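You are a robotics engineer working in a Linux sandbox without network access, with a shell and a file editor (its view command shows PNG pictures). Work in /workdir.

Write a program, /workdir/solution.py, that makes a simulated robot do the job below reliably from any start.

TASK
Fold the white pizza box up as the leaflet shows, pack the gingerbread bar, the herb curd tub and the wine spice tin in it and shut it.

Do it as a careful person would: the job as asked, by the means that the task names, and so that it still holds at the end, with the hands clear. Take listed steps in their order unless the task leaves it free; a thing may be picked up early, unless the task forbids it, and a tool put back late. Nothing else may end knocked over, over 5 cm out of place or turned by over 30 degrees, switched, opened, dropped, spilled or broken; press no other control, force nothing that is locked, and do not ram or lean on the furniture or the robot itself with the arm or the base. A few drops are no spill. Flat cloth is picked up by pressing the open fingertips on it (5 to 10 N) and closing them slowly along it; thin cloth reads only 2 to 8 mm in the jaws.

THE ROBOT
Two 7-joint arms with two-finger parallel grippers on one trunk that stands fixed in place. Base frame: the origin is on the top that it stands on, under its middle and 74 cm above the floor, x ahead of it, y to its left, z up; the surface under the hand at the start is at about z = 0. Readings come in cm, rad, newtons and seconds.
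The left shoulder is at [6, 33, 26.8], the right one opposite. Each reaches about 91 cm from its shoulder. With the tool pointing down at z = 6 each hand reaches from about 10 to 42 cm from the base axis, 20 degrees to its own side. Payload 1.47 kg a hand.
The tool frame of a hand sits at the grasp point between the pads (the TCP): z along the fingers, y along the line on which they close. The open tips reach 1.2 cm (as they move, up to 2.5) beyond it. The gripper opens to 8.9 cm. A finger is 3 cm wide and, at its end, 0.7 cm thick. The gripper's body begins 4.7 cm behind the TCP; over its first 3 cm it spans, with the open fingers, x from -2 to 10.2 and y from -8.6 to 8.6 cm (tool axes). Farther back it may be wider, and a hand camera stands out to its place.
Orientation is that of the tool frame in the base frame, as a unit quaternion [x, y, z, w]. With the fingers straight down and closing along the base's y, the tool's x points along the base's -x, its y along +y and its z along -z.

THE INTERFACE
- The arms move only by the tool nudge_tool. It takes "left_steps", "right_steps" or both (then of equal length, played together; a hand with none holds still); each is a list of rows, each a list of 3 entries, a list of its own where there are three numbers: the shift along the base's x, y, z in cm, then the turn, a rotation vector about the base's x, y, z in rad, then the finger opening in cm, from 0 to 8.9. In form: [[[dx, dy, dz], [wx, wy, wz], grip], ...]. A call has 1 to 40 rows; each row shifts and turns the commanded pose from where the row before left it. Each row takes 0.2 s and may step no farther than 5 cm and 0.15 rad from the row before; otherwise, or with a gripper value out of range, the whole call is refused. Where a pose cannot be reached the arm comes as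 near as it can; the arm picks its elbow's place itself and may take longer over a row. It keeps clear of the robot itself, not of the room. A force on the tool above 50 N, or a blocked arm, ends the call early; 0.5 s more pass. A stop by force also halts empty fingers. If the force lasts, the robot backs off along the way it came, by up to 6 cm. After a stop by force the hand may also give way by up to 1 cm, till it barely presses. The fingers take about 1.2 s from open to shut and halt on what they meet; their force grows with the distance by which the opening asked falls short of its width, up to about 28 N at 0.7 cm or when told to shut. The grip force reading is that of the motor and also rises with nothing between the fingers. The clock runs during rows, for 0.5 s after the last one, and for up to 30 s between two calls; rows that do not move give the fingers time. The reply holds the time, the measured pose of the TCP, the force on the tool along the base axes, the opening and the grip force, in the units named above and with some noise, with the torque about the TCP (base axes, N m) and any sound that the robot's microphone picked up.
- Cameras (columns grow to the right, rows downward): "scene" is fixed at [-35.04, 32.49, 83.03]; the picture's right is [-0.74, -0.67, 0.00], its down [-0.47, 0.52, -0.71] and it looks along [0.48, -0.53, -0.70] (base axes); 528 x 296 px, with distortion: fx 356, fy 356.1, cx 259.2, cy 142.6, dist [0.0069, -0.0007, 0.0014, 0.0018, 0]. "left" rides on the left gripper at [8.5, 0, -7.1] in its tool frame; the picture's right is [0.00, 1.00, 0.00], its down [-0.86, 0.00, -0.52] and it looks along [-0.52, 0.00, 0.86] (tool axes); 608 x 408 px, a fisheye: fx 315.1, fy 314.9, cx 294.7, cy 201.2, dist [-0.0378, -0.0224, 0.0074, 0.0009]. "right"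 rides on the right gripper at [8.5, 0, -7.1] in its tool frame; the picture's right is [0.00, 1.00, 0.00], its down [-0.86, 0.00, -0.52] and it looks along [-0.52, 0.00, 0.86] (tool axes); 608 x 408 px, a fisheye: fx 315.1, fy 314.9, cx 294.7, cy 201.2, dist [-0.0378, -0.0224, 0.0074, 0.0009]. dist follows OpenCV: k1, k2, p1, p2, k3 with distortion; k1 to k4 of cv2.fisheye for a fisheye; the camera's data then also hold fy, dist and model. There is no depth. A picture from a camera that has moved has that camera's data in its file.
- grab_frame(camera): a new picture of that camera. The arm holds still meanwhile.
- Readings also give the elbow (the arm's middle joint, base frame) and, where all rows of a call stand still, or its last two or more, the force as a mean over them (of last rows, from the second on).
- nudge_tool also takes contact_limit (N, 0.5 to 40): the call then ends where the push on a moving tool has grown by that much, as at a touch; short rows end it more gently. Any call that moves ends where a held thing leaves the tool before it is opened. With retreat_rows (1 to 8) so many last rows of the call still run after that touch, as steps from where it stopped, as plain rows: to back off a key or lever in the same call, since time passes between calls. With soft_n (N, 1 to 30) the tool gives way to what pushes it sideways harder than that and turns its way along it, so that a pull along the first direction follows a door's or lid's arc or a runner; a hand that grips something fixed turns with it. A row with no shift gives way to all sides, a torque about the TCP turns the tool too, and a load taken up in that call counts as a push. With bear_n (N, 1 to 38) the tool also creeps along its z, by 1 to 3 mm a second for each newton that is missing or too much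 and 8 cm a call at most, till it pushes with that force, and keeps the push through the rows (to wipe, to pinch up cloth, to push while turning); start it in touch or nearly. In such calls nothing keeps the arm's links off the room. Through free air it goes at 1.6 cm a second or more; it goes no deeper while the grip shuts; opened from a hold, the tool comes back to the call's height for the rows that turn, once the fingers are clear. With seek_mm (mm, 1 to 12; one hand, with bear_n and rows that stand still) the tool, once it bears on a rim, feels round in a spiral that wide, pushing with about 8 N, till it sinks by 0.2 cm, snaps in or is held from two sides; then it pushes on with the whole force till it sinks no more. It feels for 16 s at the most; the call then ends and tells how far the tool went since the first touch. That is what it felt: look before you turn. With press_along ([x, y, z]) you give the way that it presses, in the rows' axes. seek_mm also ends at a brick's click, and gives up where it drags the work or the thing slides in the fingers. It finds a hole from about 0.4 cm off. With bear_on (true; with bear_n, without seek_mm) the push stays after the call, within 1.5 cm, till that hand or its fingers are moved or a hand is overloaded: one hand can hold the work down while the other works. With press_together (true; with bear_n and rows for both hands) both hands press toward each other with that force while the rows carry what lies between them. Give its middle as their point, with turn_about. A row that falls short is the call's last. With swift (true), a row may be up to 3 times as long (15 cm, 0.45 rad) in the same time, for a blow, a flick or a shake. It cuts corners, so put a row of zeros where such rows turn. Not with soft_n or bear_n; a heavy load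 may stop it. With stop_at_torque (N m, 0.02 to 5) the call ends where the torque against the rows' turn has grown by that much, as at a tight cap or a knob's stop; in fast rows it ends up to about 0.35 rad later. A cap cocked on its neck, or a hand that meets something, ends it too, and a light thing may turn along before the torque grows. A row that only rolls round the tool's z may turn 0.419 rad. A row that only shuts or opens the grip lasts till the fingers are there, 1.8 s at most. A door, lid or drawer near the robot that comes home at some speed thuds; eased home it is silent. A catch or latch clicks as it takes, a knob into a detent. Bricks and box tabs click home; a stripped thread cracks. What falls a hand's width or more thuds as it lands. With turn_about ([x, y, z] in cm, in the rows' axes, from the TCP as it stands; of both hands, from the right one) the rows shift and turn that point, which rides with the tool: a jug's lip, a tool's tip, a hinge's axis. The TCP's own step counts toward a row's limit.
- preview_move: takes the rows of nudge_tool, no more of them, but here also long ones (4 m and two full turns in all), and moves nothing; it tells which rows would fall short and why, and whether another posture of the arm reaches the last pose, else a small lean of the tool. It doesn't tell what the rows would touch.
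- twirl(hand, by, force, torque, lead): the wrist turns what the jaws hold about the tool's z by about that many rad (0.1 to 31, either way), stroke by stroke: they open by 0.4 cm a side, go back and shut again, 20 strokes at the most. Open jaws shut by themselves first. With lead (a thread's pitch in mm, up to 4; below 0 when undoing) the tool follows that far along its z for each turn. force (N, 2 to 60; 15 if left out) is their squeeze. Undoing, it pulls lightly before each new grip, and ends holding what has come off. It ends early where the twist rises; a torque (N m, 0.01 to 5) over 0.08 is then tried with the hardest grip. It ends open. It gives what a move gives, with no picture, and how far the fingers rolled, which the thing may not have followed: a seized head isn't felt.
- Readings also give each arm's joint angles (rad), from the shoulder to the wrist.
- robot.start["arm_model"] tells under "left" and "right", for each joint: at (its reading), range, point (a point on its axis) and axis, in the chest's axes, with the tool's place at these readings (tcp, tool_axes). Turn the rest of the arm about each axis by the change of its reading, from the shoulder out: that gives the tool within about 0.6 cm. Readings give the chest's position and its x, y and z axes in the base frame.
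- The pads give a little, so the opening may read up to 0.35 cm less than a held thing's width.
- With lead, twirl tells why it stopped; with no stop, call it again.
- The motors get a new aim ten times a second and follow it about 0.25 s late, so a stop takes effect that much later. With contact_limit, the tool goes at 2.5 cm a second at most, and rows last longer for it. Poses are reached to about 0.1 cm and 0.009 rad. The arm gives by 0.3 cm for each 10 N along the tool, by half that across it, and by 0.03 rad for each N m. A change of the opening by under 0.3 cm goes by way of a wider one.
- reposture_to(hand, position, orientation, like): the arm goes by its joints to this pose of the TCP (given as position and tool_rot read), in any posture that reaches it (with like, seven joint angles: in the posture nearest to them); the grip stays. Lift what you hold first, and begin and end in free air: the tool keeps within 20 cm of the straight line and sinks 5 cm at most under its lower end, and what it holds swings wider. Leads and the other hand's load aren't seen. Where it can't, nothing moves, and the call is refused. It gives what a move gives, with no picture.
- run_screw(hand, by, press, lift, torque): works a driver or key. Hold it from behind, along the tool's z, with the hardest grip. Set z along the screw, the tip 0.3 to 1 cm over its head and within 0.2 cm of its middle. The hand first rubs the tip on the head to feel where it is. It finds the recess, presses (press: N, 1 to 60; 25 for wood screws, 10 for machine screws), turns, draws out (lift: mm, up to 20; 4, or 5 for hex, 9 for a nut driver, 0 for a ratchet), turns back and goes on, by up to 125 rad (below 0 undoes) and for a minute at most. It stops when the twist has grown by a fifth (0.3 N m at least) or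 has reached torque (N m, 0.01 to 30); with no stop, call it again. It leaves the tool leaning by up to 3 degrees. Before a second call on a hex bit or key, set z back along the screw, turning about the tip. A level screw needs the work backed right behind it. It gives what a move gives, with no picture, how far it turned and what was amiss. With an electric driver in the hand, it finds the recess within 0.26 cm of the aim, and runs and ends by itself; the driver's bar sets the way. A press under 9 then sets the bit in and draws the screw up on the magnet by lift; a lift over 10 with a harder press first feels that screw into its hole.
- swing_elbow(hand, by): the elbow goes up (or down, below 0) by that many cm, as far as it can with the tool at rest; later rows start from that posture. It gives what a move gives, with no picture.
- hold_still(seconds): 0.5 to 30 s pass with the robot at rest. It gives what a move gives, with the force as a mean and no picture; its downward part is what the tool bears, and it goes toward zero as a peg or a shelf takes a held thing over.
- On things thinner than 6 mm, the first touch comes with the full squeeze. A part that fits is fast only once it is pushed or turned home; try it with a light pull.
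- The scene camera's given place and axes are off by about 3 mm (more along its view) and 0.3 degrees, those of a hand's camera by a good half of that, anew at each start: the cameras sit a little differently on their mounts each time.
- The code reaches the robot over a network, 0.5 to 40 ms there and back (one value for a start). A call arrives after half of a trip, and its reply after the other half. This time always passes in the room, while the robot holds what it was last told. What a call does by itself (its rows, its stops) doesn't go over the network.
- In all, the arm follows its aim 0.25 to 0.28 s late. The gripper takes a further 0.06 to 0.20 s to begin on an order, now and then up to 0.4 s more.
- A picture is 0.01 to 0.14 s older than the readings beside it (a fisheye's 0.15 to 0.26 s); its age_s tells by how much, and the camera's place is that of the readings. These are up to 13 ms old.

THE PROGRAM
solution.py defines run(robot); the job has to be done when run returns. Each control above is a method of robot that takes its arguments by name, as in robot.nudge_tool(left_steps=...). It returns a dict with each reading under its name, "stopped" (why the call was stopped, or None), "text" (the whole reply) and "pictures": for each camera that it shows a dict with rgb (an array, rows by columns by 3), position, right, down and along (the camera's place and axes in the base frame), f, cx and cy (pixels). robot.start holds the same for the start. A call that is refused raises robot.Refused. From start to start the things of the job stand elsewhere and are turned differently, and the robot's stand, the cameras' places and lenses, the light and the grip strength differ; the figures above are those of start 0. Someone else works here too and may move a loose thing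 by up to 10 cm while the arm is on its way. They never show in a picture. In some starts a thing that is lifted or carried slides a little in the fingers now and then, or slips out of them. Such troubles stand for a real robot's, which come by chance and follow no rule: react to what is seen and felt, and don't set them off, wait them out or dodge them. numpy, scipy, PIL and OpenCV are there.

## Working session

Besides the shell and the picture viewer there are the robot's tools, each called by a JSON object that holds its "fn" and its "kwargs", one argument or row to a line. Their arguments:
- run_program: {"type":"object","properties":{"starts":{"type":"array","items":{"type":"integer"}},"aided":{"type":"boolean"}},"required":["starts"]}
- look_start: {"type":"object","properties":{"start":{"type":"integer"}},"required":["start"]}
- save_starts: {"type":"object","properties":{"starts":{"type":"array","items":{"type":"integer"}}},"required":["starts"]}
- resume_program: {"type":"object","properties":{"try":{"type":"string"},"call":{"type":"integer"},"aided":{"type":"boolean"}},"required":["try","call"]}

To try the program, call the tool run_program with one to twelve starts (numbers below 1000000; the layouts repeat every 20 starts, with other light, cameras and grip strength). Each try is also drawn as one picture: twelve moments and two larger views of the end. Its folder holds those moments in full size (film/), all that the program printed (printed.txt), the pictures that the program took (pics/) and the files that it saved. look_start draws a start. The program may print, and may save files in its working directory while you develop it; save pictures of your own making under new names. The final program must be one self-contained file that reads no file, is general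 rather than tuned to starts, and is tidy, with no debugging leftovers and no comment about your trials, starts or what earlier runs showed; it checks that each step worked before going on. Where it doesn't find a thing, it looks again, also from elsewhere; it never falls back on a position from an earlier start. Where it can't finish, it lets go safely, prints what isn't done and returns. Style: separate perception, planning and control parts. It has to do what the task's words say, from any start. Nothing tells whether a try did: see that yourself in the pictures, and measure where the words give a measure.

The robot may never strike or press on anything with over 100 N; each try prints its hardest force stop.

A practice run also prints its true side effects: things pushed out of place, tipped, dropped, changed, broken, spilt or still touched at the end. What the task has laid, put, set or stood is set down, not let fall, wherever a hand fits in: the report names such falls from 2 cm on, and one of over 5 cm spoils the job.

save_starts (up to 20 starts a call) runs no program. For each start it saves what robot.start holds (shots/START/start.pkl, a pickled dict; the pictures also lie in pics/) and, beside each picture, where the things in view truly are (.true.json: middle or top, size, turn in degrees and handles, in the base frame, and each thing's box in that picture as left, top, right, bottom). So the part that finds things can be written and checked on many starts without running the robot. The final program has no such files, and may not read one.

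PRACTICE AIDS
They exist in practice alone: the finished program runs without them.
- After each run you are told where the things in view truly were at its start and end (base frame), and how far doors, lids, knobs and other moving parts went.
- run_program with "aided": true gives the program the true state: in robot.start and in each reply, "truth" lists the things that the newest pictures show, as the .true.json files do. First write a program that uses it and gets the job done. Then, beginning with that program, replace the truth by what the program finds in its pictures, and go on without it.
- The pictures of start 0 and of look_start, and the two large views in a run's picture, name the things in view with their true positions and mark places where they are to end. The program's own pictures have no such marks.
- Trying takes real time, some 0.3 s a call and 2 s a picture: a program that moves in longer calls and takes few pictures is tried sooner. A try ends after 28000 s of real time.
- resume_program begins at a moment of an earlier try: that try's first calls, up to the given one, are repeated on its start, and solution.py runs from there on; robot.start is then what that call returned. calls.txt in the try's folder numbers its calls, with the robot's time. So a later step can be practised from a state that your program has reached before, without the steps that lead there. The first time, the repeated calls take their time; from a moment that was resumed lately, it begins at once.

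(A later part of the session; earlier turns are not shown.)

```bash
cd /workdir && tail -40 runs/072_start22/log.txt | cut -c1-330; grep -n "class Task\|^CLOSING\|^FOLDING\|tuck" src/*.py
```

```text
#434 == crease the lid and fold in the flap t795
#462   saw [ 24.   -0.5 179.8] err [ 0.  -0.4 -0.2] BW=34(30?) Ld=17(21) F=62(59)
#462 == fold in the left wing t843
#462   slide R:SideGrip to [ 18.  -4. 270.] c0.6+0.7 
#481   saw [ 18.   -4.4 269.5] err [ 0.3 -0.3 -0.5]
#508   saw [ 17.8  -4.2 269.2] BW=35(34) Ld=17(18) LW=68(64)
#508 == fold in the right wing t918
#532   saw [ 17.8  -4.3 268.8] BW=35(34) Ld=17(19) RW=65(64)
#532 == pack gingerbread bar
#542   carry gingerbread bar right 180 24 c5.4 [ 11.3 -58.9] to [ 22.5  -4.4 448.8] true [  11.6  -58.3 -127. ]
#563   saw [ 17.8  -4.3 268.8]
#563   at [  -0.1    4.9 -178.8]
#563 == pack herb curd tub
#573   carry herb curd tub right 15 24 c3.6 [ 3.3 11.6] to [ 15.4  -7.5 448.8] true [  2.7  11.5 141. ]
#592   saw [ 17.9  -4.2 268.8]
#592   at [   3.5   -2.3 -268.8]
#592 == pack wine spice tin
#592   slide R:SideGrip to [ 26.  12. 180.] c0.4+1.3 
#611   saw [ 25.9  11.9 180. ]
#620   carry wine spice tin right 45 -24 c3.8 [53.6 31.5] to [ 29.2  14.2 360. ] true [ 54.1  32.3 -11. ]
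#639   saw [ 25.9  11.8 180.2]
#639   at [  -3.3   -2.3 -180.2]
#639 == lower the lid with its wings inside t1129
#660   saw [ 26.3  14.6 181. ] moved [0.4 2.8 0.8] err [ 0.2 -0.3  0. ] BW=88(90) Ld=59(56) F=52(58)
#660 == tuck in the flap t1164
#680   saw [ 26.3  14.6 181.8] BW=88(89) Ld=89(85) F=66(93)
#680 == tuck in the flap t1202
#700   saw [ 26.3  14.6 181.8] BW=88(90) Ld=89(89) F=66(91)
#700 == tuck in the flap t1238
#720   saw [ 26.3  14.6 181.8] BW=88(90) Ld=89(91) F=66(89)
#720 == tuck in the flap t1273
#740   saw [ 26.3  14.6 182.2] BW=88(90) Ld=89(91) F=66(89)
#740 == tuck in the flap t1309
#760   saw [ 26.4  14.6 182. ] BW=88(90) Ld=89(91) F=66(89)
#760 == tuck in the flap t1344
#780   saw [ 26.4  14.7 182.5] BW=88(90) Ld=89(91) F=66(89)
#780 == tuck in the flap t1379
#800   saw [ 26.4  14.7 182.5] BW=88(90) Ld=89(92) F=66(89)
#800 !! Stopped, as tucking the lid in does not succeed. Not done: tucking the lid in, pressing the lid shut.
#800 END cpu 208 real 1753 FW=90 WT=82 IW=98 BW=90 Ld=92 LS=90 RS=89
src/40_motions.py:458:def tucked(box):
src/40_motions.py:463:    """The lid is lowered until its wings are inside, its flap is tucked in, and it is pressed."""
src/40_motions.py:469:    if tucked(box):
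src/40_motions.py:474:    return Step("tuck in the flap", "tuck_flap", either_way(guides, pressers), [{}],
src/40_motions.py:495:class Task(namedtuple("Task", "name next_step done")):
src/40_motions.py:503:FOLDING = [*(fold_task(side_of(sx), partial(side_step, sx), 84) for sx in SIGNS),
src/40_motions.py:509:CLOSING = [Task("tucking the lid in", closing_step, tucked),
src/60_control.py:443:    def tuck_flap(self, worker, helper):
```

```bash
cd /workdir && sed -n 445,515p src/40_motions.py; sed -n 425,500p src/60_control.py; grep -n "def measure_box" -A48 src/30_perception.py; grep -n "def settled" -B14 -A14 src/20_world_model.py
```

```text
    """Tells whether a good at a place in the box frame is inside and leaves the others their room."""
    rim = apply(on_table(place), good_rim(good))
    inside = (np.abs(rim[:, :2] - 0.3 * Y[:2]) < (7.2, 7.7)).all()
    return inside and all((np.abs(rim - each.berth)[:, :2] > (each.length / 2, each.width / 2 + 1.1)).any(1).all()
                          for each in to_come)


PEG_LEANS = ((25, 25), (12, 12), (12, -12), (0, 0), (0, -12), (0, -25))
PEG_SPLAYS = ((True, 5), (False, 10))
HALF_SHUT = {**lid_folds(85, 66), wing_of(-1): 88, wing_of(1): 88}
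SHUT = {**HALF_SHUT, **lid_folds(88, 92, 87)}


def tucked(box):
    return box.ajar < 11 and box.angles["flap"] > 78


def closing_step(box):
    """The lid is lowered until its wings are inside, its flap is tucked in, and it is pressed."""
    if box.ajar > 55:
        pegs = [[WingPeg(sx, *box.stance[:2], camera_out, leans, splay) for camera_out, splay in PEG_SPLAYS
                 for leans in PEG_LEANS] for sx in SIGNS]
        return Step("lower the lid with its wings inside", "lower_lid", either_way(*pegs),
                    [{}, lid_folds(72, 42), HALF_SHUT], [HALF_SHUT, lid_folds(50, 35), {}], lid_folds(8, 12, 12))
    if tucked(box):
        pressers = [LidFinger(camera, lean, box.ajar, 12) for camera in (X, -X) for lean in (-12, 0, 12)]
        return Step("press the lid shut", "press_lid", either_hand(pressers), [{}], [SHUT, {}], lid_folds(4, 6))
    guides = [FlapFinger(s * X, lean, min(box.ajar, 22)) for s in SIGNS for lean in (-20, -10, 0, 10, 20)]
    pressers = [LidFinger(s * X, lean, box.ajar, 5) for s in SIGNS for lean in (-12, 0, 12)]
    return Step("tuck in the flap", "tuck_flap", either_way(guides, pressers), [{}],
                [lid_folds(88, 85, 91), lid_folds(86, 80, 88), lid_folds(87, 72, 62), {}, lid_folds(45, 30)],
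                lid_folds(4, 6, 8))


def sliding_casts(box, turn):
    """The box is slid by a side that stands, or else by pressing on it; one hand can't turn it so."""
    standing = [sx for sx in SIGNS if abs(box.angles[side_of(sx)] - 90) < 15]
    if standing:
        return either_hand([SideGrip(sx, y, s * Y) for sx in standing for y in (0, -4, 4) for s in SIGNS])
    sides = [10.5 * sx for sx in SIGNS if box.angles[side_of(sx)] < 5]
    spots = [*itertools.product((-5, 5), (-16, -11, -4, 4, 11, 20)), *itertools.product(sides, (-11, -5, 0, 6))]
    presses = {spot: holders([spot]) for spot in spots}
    casts = [cast for a, b in itertools.combinations(spots, 2) if 11 <= abs(a[1] - b[1]) <= 24
             for cast in either_way(presses[a], presses[b])]
    if abs(turn) < 8:
        casts += either_hand([Press(x, y, camera, cost=2 + abs(turn) / 2) for x in (-5, 0, 5) for y in (-4, 4)
                              for camera in (X, -X, Y, -Y)])
    return casts


class Task(namedtuple("Task", "name next_step done")):
    """A line of the leaflet: next_step(box) gives what is to do for it, until done(box)."""


def fold_task(name, next_step, least):
    return Task(f"folding the {name}", next_step, lambda box: box.angles[name] >= least)


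FOLDING = [*(fold_task(side_of(sx), partial(side_step, sx), 84) for sx in SIGNS),
           *(fold_task(ear_of(sx, sy), partial(ear_step, sx, sy), 65) for sy in SIGNS for sx in SIGNS),
           Task("rolling the front wall", front_step, lambda box: box.locked),
           fold_task("back wall", lid_step, 27),
           fold_task("flap", flap_step, 42),
           *(fold_task(wing_of(sx), partial(wing_step, sx), 48) for sx in SIGNS)]
CLOSING = [Task("tucking the lid in", closing_step, tucked),
           Task("pressing the lid shut", closing_step, lambda box: box.ajar < 5)]


def foreseen(box, tasks):
    """The steps that these tasks will take if all goes well, each with the box as it finds it."""
    steps = []
        self.move({hand: wing.release})
        self.unpinch(hand, 2.5)
        self.move({hand: wing.keys[-1:]})
        self.withdraw(helper)
        return held

    def lower_lid(self, *pegs):
        self.move({hand: [peg.beside] for hand, peg in pegs}, step=0.5, contact_limit=10)
        self.move({hand: [peg.at(peg.start)] for hand, peg in pegs}, step=0.5)
        stances = [pegs[0][1].start, *WingPeg.STANCES]
        for start, end in zip(stances, stances[1:]):
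            self.move({hand: [peg.at(stance) for stance in stages(start, end, 4)] for hand, peg in pegs})
            if blocked := max(self.force(hand)[2] for hand, _ in pegs) > 12:
                break
        self.move({hand: [peg.at(end, 9.8)] for hand, peg in pegs}, step=0.5, settle=2)
        self.move({hand: [peg.at(end, 9.8).shifted(7 * Z)] for hand, peg in pegs})
        return not blocked

    def tuck_flap(self, worker, helper):
        (hand, guide), (presser, lid) = worker, helper
        held = min(lid.ajar - 4, 22)
        self.move({presser: [lid.at(lid.ajar, 1), lid.at(held)]}, step=0.4, settle=2)
        self.approach(hand, guide.at(guide.ajar, 25, 0.6))
        self.move({hand: [guide.at(guide.ajar, droop) for droop in range(36, 103, 11)]}, step=0.5, settle=2)
        for lowest in (16, 10, 4):
            angles = lowest + vec(4, 2, 0)
            self.move({presser: [lid.at(min(ajar, held)) for ajar in angles],
                       hand: [guide.at(min(ajar + 2, guide.ajar)) for ajar in angles]}, settle=2)
            if blocked := self.force(presser)[2] > 18:
                break
        away = self.way(hand).shifted(0.6 * Z - 2 * Y)
        self.move({hand: [away, away.shifted(6.4 * Z - 3 * Y)]}, step=0.6)
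        self.move({presser: lid.keys[-1:]}, step=1)
        return not blocked

    def press_lid(self, worker):
        hand, lid = worker
        for ajar in (8, 4, 1.5):
            self.move({hand: [lid.at(ajar, 0.1)]}, step=0.5, settle=2)
            if blocked := self.force(hand)[2] > 12:
                self.world.box = self.world.box.folded({"flap": 75})
                break
        self.withdraw(worker)
        return not blocked

    def take(self, good, carry):
        """Grips a good that stands right under the open fingers."""
        hand = carry.pick.hand
        self.hands.move({hand: [carry.grasp.opened(self.hands.aim[hand].grip)]}, step=0.5, contact_limit=8)
        self.hands.move({hand: [carry.grasp.opened(0)]}, settle=2)
        if abs(self.hands.width(hand) - good.width) > 0.6:
            raise Trouble(f"the fingers did not close on the {good.name}")

    def bring(self, good, carry, confirm_goal):
        """Carries the gripped good to its goal; where it cannot be set down there, it is taken back."""
        hand = self.hands.carrying = carry.pick.hand
        try:
            self.hands.move({hand: carry.path}, step=2)
            confirm_goal()
            if not self._lower(good, hand, carry.release):
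                raise Trouble(f"something is in the way of the {good.name}")
        except Trouble as trouble:
            if not isinstance(trouble, Slipped):
                self._take_back(good, carry)
            raise
        finally:
            self.hands.carrying = None
        self._release(good, hand)

    def _lower(self, good, hand, way):
        """Lowers a good by touch, and tells whether it came down to about the height of a way."""
        self.hands.touch(hand, way.shifted(-0.3 * Z).opened(0), 3)
        if self.hands.width(hand) < good.width - 1.5:
            raise Slipped(f"the {good.name} is no longer in the fingers")
        return self.hands.pose(hand)[2, 3] < way.pose[2, 3] + 1.8

249:def measure_box(views, room, guesses, doubts, masked):
250-    """The box that shows near one of the guesses, or None."""
251-    fit = BoxFit(views, room, guesses, masked)
252-    box = fit.best(guesses, doubts)
253-    return box if fit.quality(box) > 0.13 else None
254-
255-
256-def good_pattern(good, yaw, pixels_per_cm):
257-    """Averaging kernels for a good's top: for its coloured parts, and for its pale ones."""
258-    span = np.arange(-int(5.5 * pixels_per_cm), int(5.5 * pixels_per_cm) + 1) / pixels_per_cm
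259-    x, y = np.meshgrid(span, span)
260-    u, v = x * cos(yaw) + y * sin(yaw), y * cos(yaw) - x * sin(yaw)
261-    if good is BAR:
262-        almonds = np.array([np.hypot((u - at) / 0.55, v / 1.0) for at in (-3, 0, 3)])
263-        parts = [(almonds.min(0) > 1.4) & (np.abs(u) < 4.7) & (np.abs(v) < 1.9)], almonds < 1
264-    else:
265-        radius = np.hypot(u, v)
266-        rim = (radius > good.width / 2 - 0.6) & (radius < good.width / 2)
267-        parts = [rim & (s * w > 0) for s in SIGNS for w in (u, v)], [(radius > 1.1) & (radius < 1.9)]
268-    return [[np.float32(part / part.sum()) for part in kind] for kind in parts]
269-
270-
271-def good_likeness(good, rgb, pattern):
272-    """For each pixel of a top view, how much the good's top seems to be centred there.
273-
274-    The bar is brown with three pale almonds. The others are pale with a green or a crimson rim.
275-    """
276-    pale = np.min([cv2.filter2D(rgb[..., 2], -1, mark) for mark in pattern[1]], 0) + 10
277-    red, green, blue = np.moveaxis([cv2.filter2D(rgb, -1, part) + 10 for part in pattern[0]], -1, 0)
278-    contrast = (pale - blue) / (pale + blue)
279-    if good is BAR:
280-        return (contrast * ((green > 0.45 * red) & (green < 0.72 * red) & (blue < 0.5 * red)))[0]
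281-    tint = (red + blue - 2 * green) / (red + green + blue) * (1 if good is TIN else -1.5)
282-    return np.minimum(1.5 * contrast, 2.5 * tint).min(0)
283-
284-
285-def find_good(views, room, good, near=None, radius=np.inf, floor=0.0):
286-    """The place of a good that stands at floor height within a radius of a place, or None."""
287-    def peak(view, near, radius, yaws, pixels_per_cm):
288-        low, high = np.maximum(room.table[0], near[:2] - radius), np.minimum(room.table[1], near[:2] + radius)
289-        points = plane(low - 6, high + 6, floor + good.height, pixels_per_cm)
290-        possible = (view.sample(np.float32(view.open), points) * room.on_top(points, 2)
291-                    * (length(points[..., :2] - near[:2]) < radius))
292-        rgb, best = view.sample(view.rgb, points), (0, near)
293-        for yaw in yaws if good is BAR else [0]:
294-            likeness = possible * good_likeness(good, rgb, good_pattern(good, yaw, pixels_per_cm))
295-            at = np.unravel_index(likeness.argmax(), likeness.shape)
296-            if likeness[at] > best[0]:
297-                best = likeness[at], vec(*points[at][:2], yaw)
104-        return self.place + spin(Z, self.place[2]) @ place
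105-
106-    def from_base(self, place):
107-        return (place - self.place) @ spin(Z, self.place[2])
108-
109-    def height_of(self, name):
110-        """How high the underside of a panel reaches."""
111-        corners = np.concatenate([corners[::2] for each, corners in SLABS if each == name])
112-        return apply(self.panel_frames()[name], corners)[:, 2].max()
113-
114-    @property
115-    def locked(self):
116-        return sum(map(self.angles.get, FRONT)) > 245
117-
118:    def settled(self):
119-        """Once the front wall is in its slots, it and the sides stand square."""
120-        held = [name for sx in SIGNS for name in (side_of(sx), ear_of(sx, -1))]
121-        return self.folded({**dict.fromkeys(held, 90), **dict(zip(FRONT, (90, 82, 97)))}) if self.locked else self
122-
123-    def folded(self, angles):
124-        return Box(self.place, {**self.angles, **angles})
125-
126-    def panel_frames(self):
127-        """For each panel, the pose that takes it from the flat blank into the box frame."""
128-        frames = {None: np.eye(4)}
129-        for name, panel in PANELS.items():
130-            frames[name] = frames[panel.parent]
131-            if self.angles[name]:
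132-                frames[name] = frames[name] @ turn_about(panel.hinge + CARD / 2 * Z,
```

```bash
cd /workdir && for s in 20 21 23 25 28 29 31 33 35 36 39; do echo $s; grep -A30 "lower the lid" runs/072_start$s/log.txt | grep -E "==|saw|NOT|!!" | cut -c1-150 | sed -E 's/ +/ /g; s/saw \[[^]]*\]//; s/err \[[^]]*\]//; s/moved \[[^]]*\]//; s/t[0-9]+$//' | tr '\n' ' ' | cut -c1-700; echo; done
```

```text
20
#632 == lower the lid with its wings inside  #650  #672   BW=87(86) Ld=62(63) F=55(57) #672 == tuck in the flap  #692  BW=92(90) Ld=84(85) F=90(94) #692 == press the lid shut  #708  BW=90(90) Ld=89(90) 

21
#664 == lower the lid with its wings inside  #682   #702   BW=39(32) Ld=18(27) F=56(56) #702 NOT felt right #702 == lower the lid with its wings inside  #720  #741   BW=88(90) Ld=62(60) F=48(56) #741 == tuck in the flap  #761  BW=88(90) Ld=89(86) F=92(93) #761 NOT felt right #761 == press the lid shut  #777   BW=91(90) Ld=89(89) #777 == press the lid shut  #793   BW=90(90) Ld=89(89) 

23
#571 == lower the lid with its wings inside  #592    BW=81(86) Ld=70(63) F=57(57) #592 == tuck in the flap  #612   BW=103(90) Ld=76(87) F=91(93) #612 == press the lid shut  #627  BW=103(90) Ld=76(88) 

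25
#679 == lower the lid with its wings inside  #700   BW=34(34) Ld=30(30) F=60(56) #700 NOT felt right #700 == lower the lid with its wings inside  #721    BW=92(84) Ld=62(69) F=54(56) #721 == tuck in the flap  #741  BW=90(88) Ld=88(88) F=88(91) #741 == press the lid shut  #756  BW=90(88) Ld=90(91) 

28
#743 == lower the lid with its wings inside  #761  #782   BW=80(84) Ld=69(64) F=54(58) #782 == tuck in the flap  #802  BW=86(89) Ld=90(85) F=92(93) #802 == press the lid shut  #817  BW=90(89) Ld=89(90) 

29
#654 == lower the lid with its wings inside  #673  #695   BW=96(90) Ld=51(55) F=53(57) #695 == tuck in the flap  #715  BW=92(90) Ld=84(81) F=92(96) #715 == press the lid shut  #730  BW=95(90) Ld=85(89) 

31
#644 == lower the lid with its wings inside  #666   BW=91(88) Ld=57(60) F=56(58) #666 == tuck in the flap  #686  BW=89(89) Ld=88(86) F=70(93) #686 NOT felt right #686 == tuck in the flap  #706  BW=90(90) Ld=92(92) F=72(88) #706 == tuck in the flap  #727  BW=88(90) Ld=92(92) F=103(88) #727 == press the lid shut  #743  BW=88(90) Ld=92(92) F=103(88) 

33
#657 == lower the lid with its wings inside  #675  #695   BW=27(32) Ld=32(26) F=54(57) #695 NOT felt right #695 == lower the lid with its wings inside  #713  #734   BW=83(84) Ld=67(64) F=53(57) #734 == tuck in the flap  #754  BW=88(90) Ld=89(86) F=65(93) #754 == tuck in the flap  #774  BW=88(90) Ld=89(92) F=65(89) #774 == tuck in the flap  #794  BW=88(90) Ld=89(92) F=65(88) #794 == tuck in the flap  #814  BW=88(90) Ld=89(92) F=65(88) #814 == tuck in the flap  #834  BW=88(90) Ld=89(92) F=65(88) #834 == tuck in the flap  #854  BW=88(90) Ld=89(92) F=65(88) #854 !! Stopped, as tucking the lid in does not succeed. Not done: tucking the lid in, pressing the lid shut. 

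35
#746 == lower the lid with its wings inside  #767    BW=90(90) Ld=57(56) F=73(58) #767 == tuck in the flap  #787  BW=90(88) Ld=85(87) F=93(92) #787 == press the lid shut  #802  BW=91(89) Ld=89(91) 

36
#785 == lower the lid with its wings inside  #806   BW=91(88) Ld=56(59) F=58(58) #806 == tuck in the flap  #826   BW=91(89) Ld=83(83) F=86(94) #826 == press the lid shut  #841  BW=91(90) Ld=88(89) 

39
#652 == lower the lid with its wings inside  #674   BW=91(87) Ld=62(67) F=58(56) #674 == tuck in the flap  #694  BW=90(88) Ld=88(88) F=89(91) #694 == press the lid shut  #709  BW=90(89) Ld=89(91) 
```

```bash
cd /workdir && sed -n 125,248p src/30_perception.py; sed -n 20,103p src/20_world_model.py; cat tmp/t9.py | head -30
```

```text
def climb(score, start, steps, halvings):
    """A pattern search for a peak of score, along the given steps and ever shorter ones."""
    best, value = np.array(start, float), score(np.array(start, float))
    for halving in range(halvings + 1):
        moved = True
        while moved:
            moved = False
            for step in np.concatenate([steps, -steps]) / 2 ** halving:
                while (trial := score(best + step)) > value:
                    best, value, moved = best + step, trial, True
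    return best, value


def around(solids, margin):
    """The corners of these solids, and points a margin beyond them on all sides."""
    corners = np.concatenate(solids)
    return np.concatenate([corners + margin * way for way in (X, -X, Y, -Y)])


def plane(low, high, height, pixels_per_cm):
    """A grid of points on a level plane; rows run along y and columns along x."""
    x, y = np.meshgrid(*(np.arange(a, b, 1 / pixels_per_cm) for a, b in zip(low, high)))
    return np.stack([x, y, np.full_like(x, height)], -1)


def find_table(views):
    """The low and the high corner of the wooden top that the robot stands on."""
    points = plane((-40, -130), (110, 130), 0, 1)
    wood = np.uint8(np.any([view.sample(view.cardness, points) < -0.6 for view in views], 0))
    patches = cv2.connectedComponents(cv2.morphologyEx(wood, cv2.MORPH_OPEN, np.ones((3, 3))))[1]
    top = np.isin(patches, patches[cv2.erode(wood, np.ones((6, 6))) > 0])
    if not top.any():
        raise Trouble("the table is not to be seen")
    return points[top][:, :2].min(0), points[top][:, :2].max(0)


def find_white_thing(views, room, solids_at, places, masked=()):
    """The place, near one of the given ones, at which a white thing's outline fits the views."""
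    low, high = room.table
    region = grid(*zip(low, high), (0, 25))
    coarse = [Silhouette(view, room, region, 1.5, masked) for view in views]

    def score(place, strict=True):
        solids = solids_at(place)
        return sum(silhouette.agreement(solids, strict) for silhouette in coarse)

    seeds = sorted(places, key=score, reverse=True)[:12]
    best = max((climb(score, seed, np.diag([2, 2, 6]), 1) for seed in seeds), key=lambda r: r[1])[0]
    return climb(lambda place: score(place, False), best, np.diag([0.5, 0.5, 1.5]), 1)[0]


def find_leaflet(views, room):
    """The place of the leaflet, which stands on the far half of the table, or None."""
    low, high = room.table
    middle = (low[0] + high[0]) / 2
    places = grid(np.arange(middle + 7, high[0] - 5, 5), np.arange(low[1] + 20, high[1] - 15, 6),
                  (-115, -90, -65))
    place = find_white_thing(views, room, lambda p: room.leaflet_sheets(p) if p[0] > middle else [], places)
    sheets = room.leaflet_sheets(place)
    wood, seen = np.sum([Silhouette(view, room, around(sheets, 2), 3).wood_within(sheets) for view in views], 0)
    return place if seen > 1200 and wood < 0.06 * seen else None


def find_box(views, room, box, masked):
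    """Searches the table for a box with the given folds, and returns it at the best place."""
    low, high = room.table
    shape = Box(np.zeros(3), box.angles).solids()
    places = grid(np.arange(8, 40, 6), np.arange(low[1] + 15, high[1] - 12, 6), range(0, 360, 24))
    place = find_white_thing(views, room, lambda p: [apply(on_table(p), s) for s in shape], places, masked)
    return Box(place, box.angles)


class BoxFit:
    """Fits the box to some views, by its outline against the table and by its edges."""

    def __init__(self, views, room, guesses, masked):
        region = around([solid for guess in guesses for solid in guess.solids()], 6)
        self.rough, self.fine = (
            [(Silhouette(view, room, region, pixels_per_cm, masked), Edges(view, blur, masked)) for view in views]
            for pixels_per_cm, blur in ((4, 3), (8, 1.5)))

    @staticmethod
    def score(box, evidence):
        solids = box.solids()
        return sum(silhouette.agreement(solids) + edges.support(box)[0].sum()
                   for silhouette, edges in evidence)

    def best(self, guesses, doubts):
        """The best box near one of the guesses, of which the first is the likeliest.

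        Doubts name the angles that are fitted, each with the spread expected about its guess.
        """
        names, spreads = list(doubts), np.array(list(doubts.values()), float)
        axes = np.eye(3 + len(names))
        steps = list(axes * np.r_[0.8, 0.8, 2, np.minimum(spreads, 10)])
        steps += [8 * (axes[3 + names.index(PANELS[name].parent)] - axes[3 + index])
                  for index, name in enumerate(names) if PANELS[name].parent in names]

        def box_at(values, guess):
            return Box(values[:3], {**guess.angles, **dict(zip(names, values[3:]))})

        def fitted(guess):
            expected = np.array([guess.angles[name] for name in names])

            def score(evidence, values):
                surprise = np.log1p(((values[3:] - expected) / spreads) ** 2).sum() + 2 * (guess is not guesses[0])
                return self.score(box_at(values, guess), evidence) - 2 * surprise

            values, _ = climb(partial(score, self.rough), np.r_[guess.place, expected], np.array(steps), 1)
            values, value = climb(partial(score, self.fine), values, np.array(steps) / 4, 1)
            return value, box_at(values, guess)

        return max(map(fitted, guesses), key=lambda result: result[0])[1]

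    def quality(self, box):
        """How well the edges of a box show, less the share of wood within its outline."""
        solids = box.solids()
        wood, seen = np.sum([silhouette.wood_within(solids) for silhouette, _ in self.rough], 0)
        support, sight = np.sum([np.sum(edges.support(box), 1) for _, edges in self.fine], 0)
        return support / max(sight, 200) - wood / (seen + 1)



def side_of(sx):
    return "left side" if sx < 0 else "right side"


def ear_of(sx, sy):
    return f"{'left' if sx < 0 else 'right'} {'front' if sy < 0 else 'back'} ear"


def wing_of(sx):
    return "left wing" if sx < 0 else "right wing"


def blank():
    """The panels of the flat blank, parents first, each made of convex outlines."""
    def strip(y0, half0, y1, half1):
        return [(-half0, y0), (half0, y0), (half1, y1), (-half1, y1)]

    def mirrored(outline, sx, sy=1):
        return [(sx * x, sy * y) for x, y in outline]

    side = [(SIDE_X, -EAR_Y), (12.95, -EAR_Y), (12.95, EAR_Y), (SIDE_X, EAR_Y)]
    ears = {sy: [(8.4, EAR_Y), (12.8, EAR_Y), (12.8, end - 2), (11.8, end), (8.4, end)]
            for sy, end in ((-1, 14.4), (1, 13.8))}
    tab = [(2.6, -18.8), (6.2, -18.8), (5.9, -19.1), (2.9, -19.1)]
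    wing = [(WING_X, 13.9), (9.6, 15), (10.9, 16.7), (11.7, 18.8), (11.7, 27.7), (WING_X, 29.05)]
    panels = {
        "base": Panel(None, 0 * Y, Y, [strip(-END_Y, 8.15, END_Y, 8.15)]),
        "front wall": Panel("base", -END_Y * Y, -Y, [strip(-END_Y, 8.3, -13.5, 8.3)]),
        "wall top": Panel("front wall", -13.5 * Y, -Y, [strip(-13.5, 8.3, -14.2, 7.8)]),
        "inner wall": Panel("wall top", -14.2 * Y, -Y,
                            [strip(-14.2, 7.8, -18.8, 7.5), tab, mirrored(tab, -1)]),
        "back wall": Panel("base", END_Y * Y, Y, [strip(END_Y, 8.2, 13.5, 8.2)]),
        "lid": Panel("back wall", 13.5 * Y, Y, [strip(13.5, WING_X, 29.75, WING_X)]),
        "flap": Panel("lid", 29.75 * Y, Y, [strip(29.75, 7.25, 33.8, 6.05)])}
    for sx in SIGNS:
        panels[side_of(sx)] = Panel("base", sx * SIDE_X * X, sx * X, [mirrored(side, sx)])
        panels[wing_of(sx)] = Panel("lid", sx * WING_X * X, sx * X, [mirrored(wing, sx)])
        for sy in SIGNS:
            panels[ear_of(sx, sy)] = Panel(side_of(sx), sy * EAR_Y * Y, sy * Y, [mirrored(ears[sy], sx, sy)])
    return panels


PANELS = blank()
SLABS = [(name, np.array([(x, y, z) for x, y in outline for z in (0, CARD)]))
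         for name, panel in PANELS.items() for outline in panel.outlines]


def edge_pieces(panel):
    """Both ends of pieces of about 1 cm along the edges of a panel, but for its own hinge."""
    ring, pieces = np.array([(x, y, CARD / 2) for x, y in panel.outlines[0]]), []
    for a, b in zip(ring, np.roll(ring, -1, 0)):
        if panel.parent is None or np.abs((np.array([a, b]) - panel.hinge) @ panel.outward).max() > 0.1:
            marks = np.linspace(a, b, round(length(b - a)) + 1)
            pieces += zip(marks, marks[1:])
    return np.swapaxes(pieces, 0, 1)


EDGES = {name: edge_pieces(panel) for name, panel in PANELS.items()}
BOUNDS = np.array([(np.min(panel.outlines[0], 0), np.max(panel.outlines[0], 0)) for panel in PANELS.values()])
FOLD_AXES = {name: np.cross(panel.outward, Z) for name, panel in PANELS.items()}


class Box(namedtuple("Box", "place angles")):
    """Where the box is (x, y, yaw), and how far each panel is folded against its parent."""

    @property
    def frame(self):
        return on_table(self.place)

    @property
    def corners(self):
        """Some points that span the box, in the base frame."""
        return np.concatenate([solid[::4] for solid in self.solids()])

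    @property
    def stance(self):
        return tuple(self.angles[name] for name in LID_CHAIN)

    @property
    def ajar(self):
        return 180 - sum(self.stance[:2])

    def to_base(self, place):
src=open('tmp/t5.py').read(); exec(src[:src.index('job,w=setup(16)')])
import pickle
def load(run,n,lay):
    job,w=setup(lay); S=pickle.load(open('runs/%s/states.pkl'%run,'rb'))[n]; G={g.name:g for g in GOODS}
    w.box=Box(*S['box']); w.loose={G[n]:p for n,p in S['loose'].items()}; w.packed={G[n]:p for n,p in S['packed'].items()}; w.room.table=S['table']; w.room.leaflet=S['leaflet']; job.tasks=job.tasks[-S['left']:]
    return job,w
if __name__=='__main__':
    job,w=load('070_start9',413,9); step=flap_step(w.box); c,casts=job.stager._rate(step,w.box,w.box.place[None]); print(c)
    explain(job.stager.clearance,step,casts[0],w.box.place,w.box)
    (h,m),(h2,p)=casts[0]; print(m.skew,m.camera)
    ways=[m.at(s) for s in stages(m.stances[2],m.stances[3],6)]; cl=job.stager.clearance
    _,b=cl.track(h,ways,w.box.frame); _,b2=cl.track(h2,p.keys[-1:],w.box.frame)
    D=length(b[0][:,:,None]-b2[0][0][None,None])-np.add.outer(b[1],b2[1]); print([(round(d.min(),1),tuple(map(int,np.unravel_index(d.argmin(),d.shape)))) for d in D])
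    print(cl.arms[h].solve(w.box.frame@np.array([x.pose for x in ways]))[0])
    job,w=load('070_start15',663,15); sl=job.stager._slide(vec(30,8,300)); h,m=sl.cast[0]
    _,b=job.stager.clearance.track(h,m.keys,w.box.frame); print(terms(job.router,h,b,(np.zeros((1,3))-99,vec(1))), m.keys[-1].pose[:3,3], job.stager.clearance.arms[h].solve(w.box.frame@np.array([x.pose for x in m.keys]))[0])
```

```bash
cd /workdir && cat dev/pic.py | head -40; ls runs/072_start33/pics | tail -8; python3 dev/pic.py 072_start33 0.9 3 772lF 773rF 774sF
```

```text
"""pic.py RUN scale cols CALL[l|r|s]... : pictures of the last snap before each call, cropped about the picture's middle"""
import sys,glob,cv2,numpy as np
run=glob.glob('/workdir/runs/%s*'%sys.argv[1])[0]; sc=float(sys.argv[2]); cols=int(sys.argv[3])
calls=[int(l.split()[0]) for l in open(run+'/calls.txt') if 'grab_frame' in l]
fs=[f for f in sorted(glob.glob(run+'/pics/*.png'),key=lambda f:int(f.split('/')[-1].split('_')[0])) if '/000_' not in f]
calls=calls[-len(fs):]
ims=[]
for a in sys.argv[4:]:
    n=int(a.rstrip('lrsF')); cams=[c for c in a if c in 'lrs'] or ['l','r']
    for c in cams:
        k,f=[(k,f) for k,f in zip(calls,fs) if k<=n and f.split('_')[-1][0]==c][-1]
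        im=cv2.imread(f)
        im=cv2.resize(im,(608,408)) if c=='s' else im
        if 'F' not in a: im=im[20:320,130:480]
        im=cv2.resize(im,None,fx=sc,fy=sc,interpolation=cv2.INTER_CUBIC); cv2.putText(im,'%d%s'%(k,c),(4,16),0,.5,(0,255,255),1); ims.append(im)
while len(ims)%cols: ims.append(np.zeros_like(ims[0]))
cv2.imwrite('/workdir/tmp/a.png',np.vstack([np.hstack(ims[i:i+cols]) for i in range(0,len(ims),cols)]))
876_scene.json
876_scene.png
888_left.json
888_left.png
889_right.json
889_right.png
890_scene.json
890_scene.png
```

View /workdir/tmp/a.png

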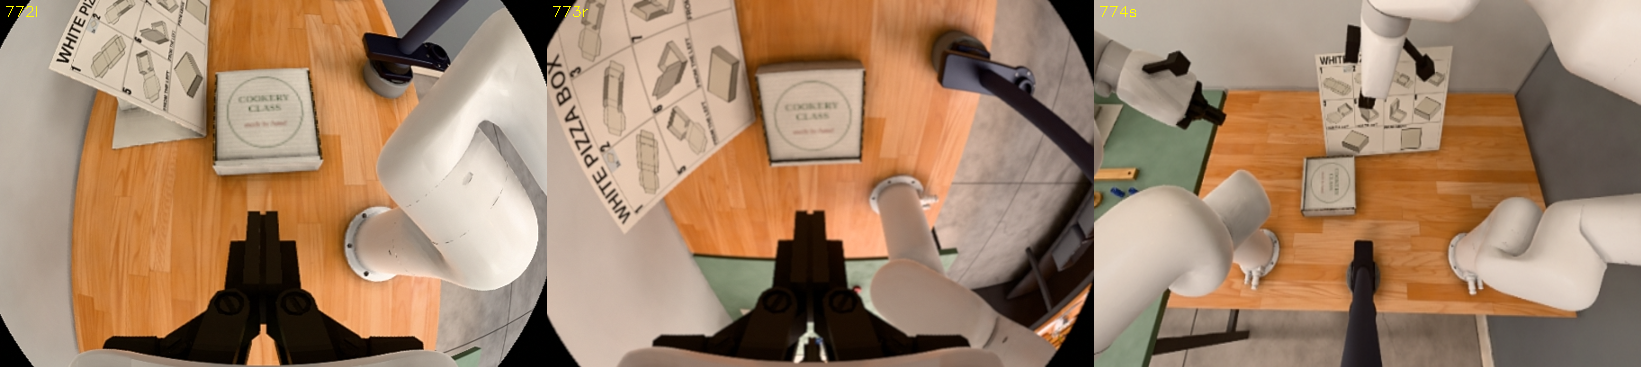

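```bash
cd /workdir && sed -n 1,124p src/30_perception.py; sed -n 133,185p src/20_world_model.py
```

```text
# ======================================================================================
# Perception
# ======================================================================================

class View:
    """One picture with its camera, and how much each pixel looks like card and not like wood."""

    def __init__(self, picture, balls):
        self.camera = picture
        self.eye = np.array(picture["position"], float)
        self.axes = np.array([picture["right"], picture["down"], picture["along"]], float)
        self.rgb = np.asarray(picture["rgb"], np.float32)
        self.open = ~self._covered(*balls)
        self.cardness = self._cardness(self.open & (self.rgb.max(-1) > 45))

    def _cardness(self, usable):
        """+1 for card and -1 for wood, which is far redder than blue, and 0 for unknown."""
        red, blue = self.rgb[..., 0], self.rgb[..., 2]
        warmth = (red - blue) / (red + 1)
        card = np.median(np.r_[warmth[usable & (warmth < 0.33) & (red > 120)], 0.15])
        excess = red - blue - card * red
        wood = np.median(np.r_[excess[usable & (warmth > card + 0.25) & (excess > 20)], 80])
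        return np.float32(usable * np.clip((0.47 - excess / wood) / 0.2, -1, 1))

    def pixels(self, points):
        x, y, z = np.moveaxis((points - self.eye) @ self.axes.T, -1, 0)
        k = self.camera["dist"]
        if self.camera["model"] == "fisheye":
            radius = np.hypot(x, y) + 1e-9
            angle = np.minimum(np.arctan2(radius, z), 1.5)
            scale = angle * np.polyval([*k[3::-1], 1], angle ** 2) / radius
            u, v = x * scale, y * scale
        else:
            u, v = (np.clip(part / np.maximum(z, 1e-3), -2, 2) for part in (x, y))
            square = u * u + v * v
            scale = np.polyval([k[4], k[1], k[0], 1], square)
            u, v = (u * scale + 2 * k[2] * u * v + k[3] * (square + 2 * u * u),
                    v * scale + 2 * k[3] * u * v + k[2] * (square + 2 * v * v))
        return np.stack([self.camera["f"] * u + self.camera["cx"],
                         self.camera["fy"] * v + self.camera["cy"]], -1).astype(np.float32)

    def sample(self, image, points):
        """The values of an image of this view at a grid of points in the room."""
        return cv2.remap(image, self.pixels(points), None, cv2.INTER_LINEAR)

    def _covered(self, centres, radii):
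        """The pixels in which one of these balls is seen."""
        mask = np.zeros(self.rgb.shape[:2], np.uint8)
        circle = np.array([heading(angle) for angle in range(0, 360, 20)])
        for centre, radius in zip(centres, radii):
            ray = centre - self.eye
            if length(ray) > 1.1 * radius and unit(ray) @ self.axes[2] > 0.1:
                spread = np.tan(np.arcsin(radius / length(ray)))
                rim = (spread * circle + Z) @ pointing(ray, self.axes[0]).T
                cv2.fillPoly(mask, [np.int32(self.pixels(self.eye + rim))], 1)
        return mask > 0


class Silhouette:
    """A view redrawn as a pinhole picture of a region, to weigh outlines of white things in it.

    Only pixels with the table behind them count, and none that show one of the masked solids.
    """

    def __init__(self, view, room, region, pixels_per_cm, masked=()):
        middle = region.mean(0)
        self.eye, self.axes = view.eye, pointing(middle - view.eye, view.axes[0])
        self.focus = pixels_per_cm * length(middle - view.eye)
        self.area = pixels_per_cm ** -2
        self.corner = np.zeros(2)
        spots = np.clip(self._pixels(region), -1.5 * self.focus, 1.5 * self.focus)
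        self.corner = spots.min(0)
        u, v = np.meshgrid(*(np.arange(a, b) for a, b in zip(self.corner, spots.max(0))))
        rays = np.stack([u, v, np.full_like(u, self.focus)], -1) @ self.axes.T
        ground = view.eye + rays * (view.eye[2] / np.maximum(-rays[..., 2:], 1e-3))
        self.weights = view.sample(view.cardness, view.eye + rays) * room.on_top(ground, 0.7)
        self.weights[cv2.dilate(self._drawn(masked), None, iterations=int(pixels_per_cm / 2)) > 0] = 0
        self.strict_weights = np.minimum(self.weights, 5 * self.weights)

    def _pixels(self, points):
        local = (points - self.eye) @ self.axes
        return self.focus * local[:, :2] / np.maximum(local[:, 2:], 1) - self.corner

    def _drawn(self, solids):
        mask = np.zeros(self.weights.shape, np.uint8)
        for corners in solids:
            hull = cv2.convexHull(np.int32(np.round(8 * self._pixels(corners))))
            cv2.fillConvexPoly(mask, hull, 1, shift=3)
        return mask

    def agreement(self, solids, strict=False):
        """The area of card, less that of wood, within the outline of these solids (cm^2)."""
        mask = self._drawn(solids)
        weights = self.strict_weights if strict else self.weights
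        return cv2.mean(weights, mask)[0] * cv2.countNonZero(mask) * self.area

    def wood_within(self, solids):
        """The share of the visible outline of these solids that shows wood."""
        inside = self.weights[self._drawn(solids) > 0]
        return (inside < -0.5).sum(), (np.abs(inside) > 0.5).sum()


class Edges:
    """The edges in a view, but for those on masked solids, to weigh the box's edges against."""

    def __init__(self, view, blur, masked=()):
        self.view = view
        hidden = np.uint8(~view.open)
        for corners in masked:
            cv2.fillConvexPoly(hidden, cv2.convexHull(np.int32(view.pixels(corners))), 1)
        logs = np.log(cv2.GaussianBlur(view.rgb, (0, 0), 0.7) + 15)
        slopes = (cv2.Sobel(logs, -1, 1, 0) + 1j * cv2.Sobel(logs, -1, 0, 1)) / 8
        doubled = (slopes ** 2).mean(-1) / ((np.abs(slopes) ** 2).mean(-1) + 0.06 ** 2) * (hidden == 0)
        self.field = cv2.GaussianBlur(np.float32(np.dstack([doubled.real, doubled.imag, hidden == 0])), (0, 0), blur)

    def support(self, box):
        """For each piece of the box's edges, how well an edge shows there, and whether it is in sight."""
        ends, seen = box.edges_from(self.view.eye)
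        pixels = self.view.pixels(ends)
        real, imag, usable = cv2.remap(self.field, pixels.mean(0)[None], None, cv2.INTER_LINEAR)[0].T
        run = (pixels[1] - pixels[0]) @ (1, 1j)
        return seen * ((1j * imag - real) * run ** 2).real / (np.abs(run) ** 2 + 1), seen * usable
                                                         FOLD_AXES[name], self.angles[name])
        return frames

    def solids(self):
        """The corners of each convex piece of card, in the base frame."""
        frame, frames = self.frame, self.panel_frames()
        return [apply(frame @ frames[name], corners) for name, corners in SLABS]

    def outline(self):
        """Points along the edges of all panels, in the box frame."""
        frames, points = self.panel_frames(), []
        for name, corners in SLABS:
            ring = apply(frames[name], corners[::2])
            for a, b in zip(ring, np.roll(ring, -1, 0)):
                points += stages(a, b, int(length(b - a) / 4) + 1)
        return np.unique(np.round(points, 1), axis=0)

    def edges_from(self, eye):
        """The ends of the pieces of all edges in the base frame, and whether an eye sees each."""
        frames = self.frame @ np.array([frame for name, frame in self.panel_frames().items() if name])
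        ends = np.concatenate([apply(frame, EDGES[name]) for name, frame in zip(PANELS, frames)], 1)
        local = apply(np.linalg.inv(frames), np.vstack([eye, ends.mean(0)])) - CARD / 2 * Z
        eyes, points = local[:, :1], local[:, 1:]
        share = points[..., 2:] / (points - eyes + 1e-9)[..., 2:]
        crossing = (points + share * (eyes - points))[..., :2]
        hidden = (share > 0.008) & (share < 1) & (crossing > BOUNDS[:, :1] + 0.1) & (crossing < BOUNDS[:, 1:] - 0.1)
        return ends, ~hidden.all(-1).any(0)

    def gap(self, points, ignored=()):
        """The distance of points in the box frame from the nearest panel that is off the table."""
        frames, gaps = self.panel_frames(), [np.full(points.shape[:-1], 99.0)]
        for name, corners in SLABS:
            if name not in ignored and apply(frames[name], corners)[:, 2].max() > 1:
                local = apply(np.linalg.inv(frames[name]), points)
                gaps.append(length(local - np.clip(local, corners.min(0), corners.max(0))))
        return np.min(gaps, 0)


Good = namedtuple("Good", "name length width height grasp_height berth")

BAR = Good("gingerbread bar", 10.0, 4.5, 2.0, 0.5, (0, 4.7, 0))
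TUB = Good("herb curd tub", 5.5, 5.5, 2.5, 0.8, (3.3, -2.3, 0))
TIN = Good("wine spice tin", 5.3, 5.3, 2.2, 0.7, (-3.3, -2.3, 0))
GOODS = (BAR, TUB, TIN)


def good_balls(good, place):
    """Centres and radii of balls that cover a good at a place."""
    ends = np.linspace(-1, 1, 3)[:, None] * (good.length - good.width) / 2
    return apply(on_table(place), ends * X + good.height / 2 * Z), np.full(3, good.width / 2 + 0.2)


def good_rim(good):
```

```bash
cd /workdir && cat dev/f.sh; . dev/f.sh; sed -n 1,14p runs/072_start25/log.txt | cut -c1-250; grep -n "STOP" runs/072_start2[58]/log.txt | cut -c1-300; grep -A12 "^#60 ==" runs/072_start28/log.txt | cut -c1-250
```

```text
f () 
{ 
    awk -v a=$2 -v b=$3 '/^#/{n=substr($1,2)+0} n>=a&&n<=b' runs/$1/all.txt | grep -v ' hol ' | sed 's/ stops so far.*//; s/ nud / /' | cut -c1-${4:-175}
}
#13   saw [ 19.9  -6.4 177. ]
#13 == lift the left side t17
#13   slide L:Press R:Press to [ 20.   4. 165.] c2.1+0.5 
#30   saw [ 20.3   2.5 168.8] moved [ 0.3 -1.5  3.8]
#31 STOP stopped (right hand): the force on the tool passed its limit at 50 N (the readings are from after the stop); t
#31 !! Could not lift the left side, as stopped (right hand): the force on the tool passed its limit at 50 N (the readings are from after the stop); the commanded pose is now the measured one.
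#38   saw [ 20.3   2.6 168.8]
#38 NOT felt right
#38 == lift the left side t89
#67   saw [ 20.5   2.5 168.5] LS=26(20?)
#67 == fold up the left side t141
#95   saw [ 20.2   2.6 168.8] LS=94(93) LFE=-41(-41) LBE=-43(-41)
#95 == lift the right side t198
#95   slide R:SideGrip to [ 24.  16. 165.] c0.1+0.5 
runs/072_start25/log.txt:5:#31 STOP stopped (right hand): the force on the tool passed its limit at 50 N (the readings are from after the stop); t
runs/072_start28/log.txt:8:#70 STOP stopped in row 4 (right hand): the force on the tool passed its limit at 50 N (the readings are from after the
#60 == fold up the left side t133
#60   slide L:Press R:Press to [ 12. -12. 165.] c3.9+3.6 
#70 STOP stopped in row 4 (right hand): the force on the tool passed its limit at 50 N (the readings are from after the
#70 !! Could not fold up the left side, as stopped in row 4 (right hand): the force on the tool passed its limit at 50 N (the readings are from after the stop); the commanded pose is now the measured one.
#79   saw [ 13.2 -12.7 169.8] moved [ 0.   0.6 -2.8]
#79 NOT felt right
#79 == fold up the left side t171
#79   slide L:Press to [ 24.  16. 165.] c9.7+4.8 ['herb curd tub', 'wine spice tin']
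#87   carry herb curd tub left 285 24 c2.0 [24.5 16.1] to [ 56.  30. 225.] true [  24.3   17.  -111. ]
#102   saw [ 13.2 -12.7 169.8]
#102   slide L:Press to [ 24.  16. 165.] c7.7+2.8 ['wine spice tin']
#111   carry wine spice tin left 210 24 c1.6 [28.8  5.9] to [ 56.  20. 225.] true [ 29.6   6.4 -75. ]
#125   saw [ 13.2 -12.7 169.8]
```

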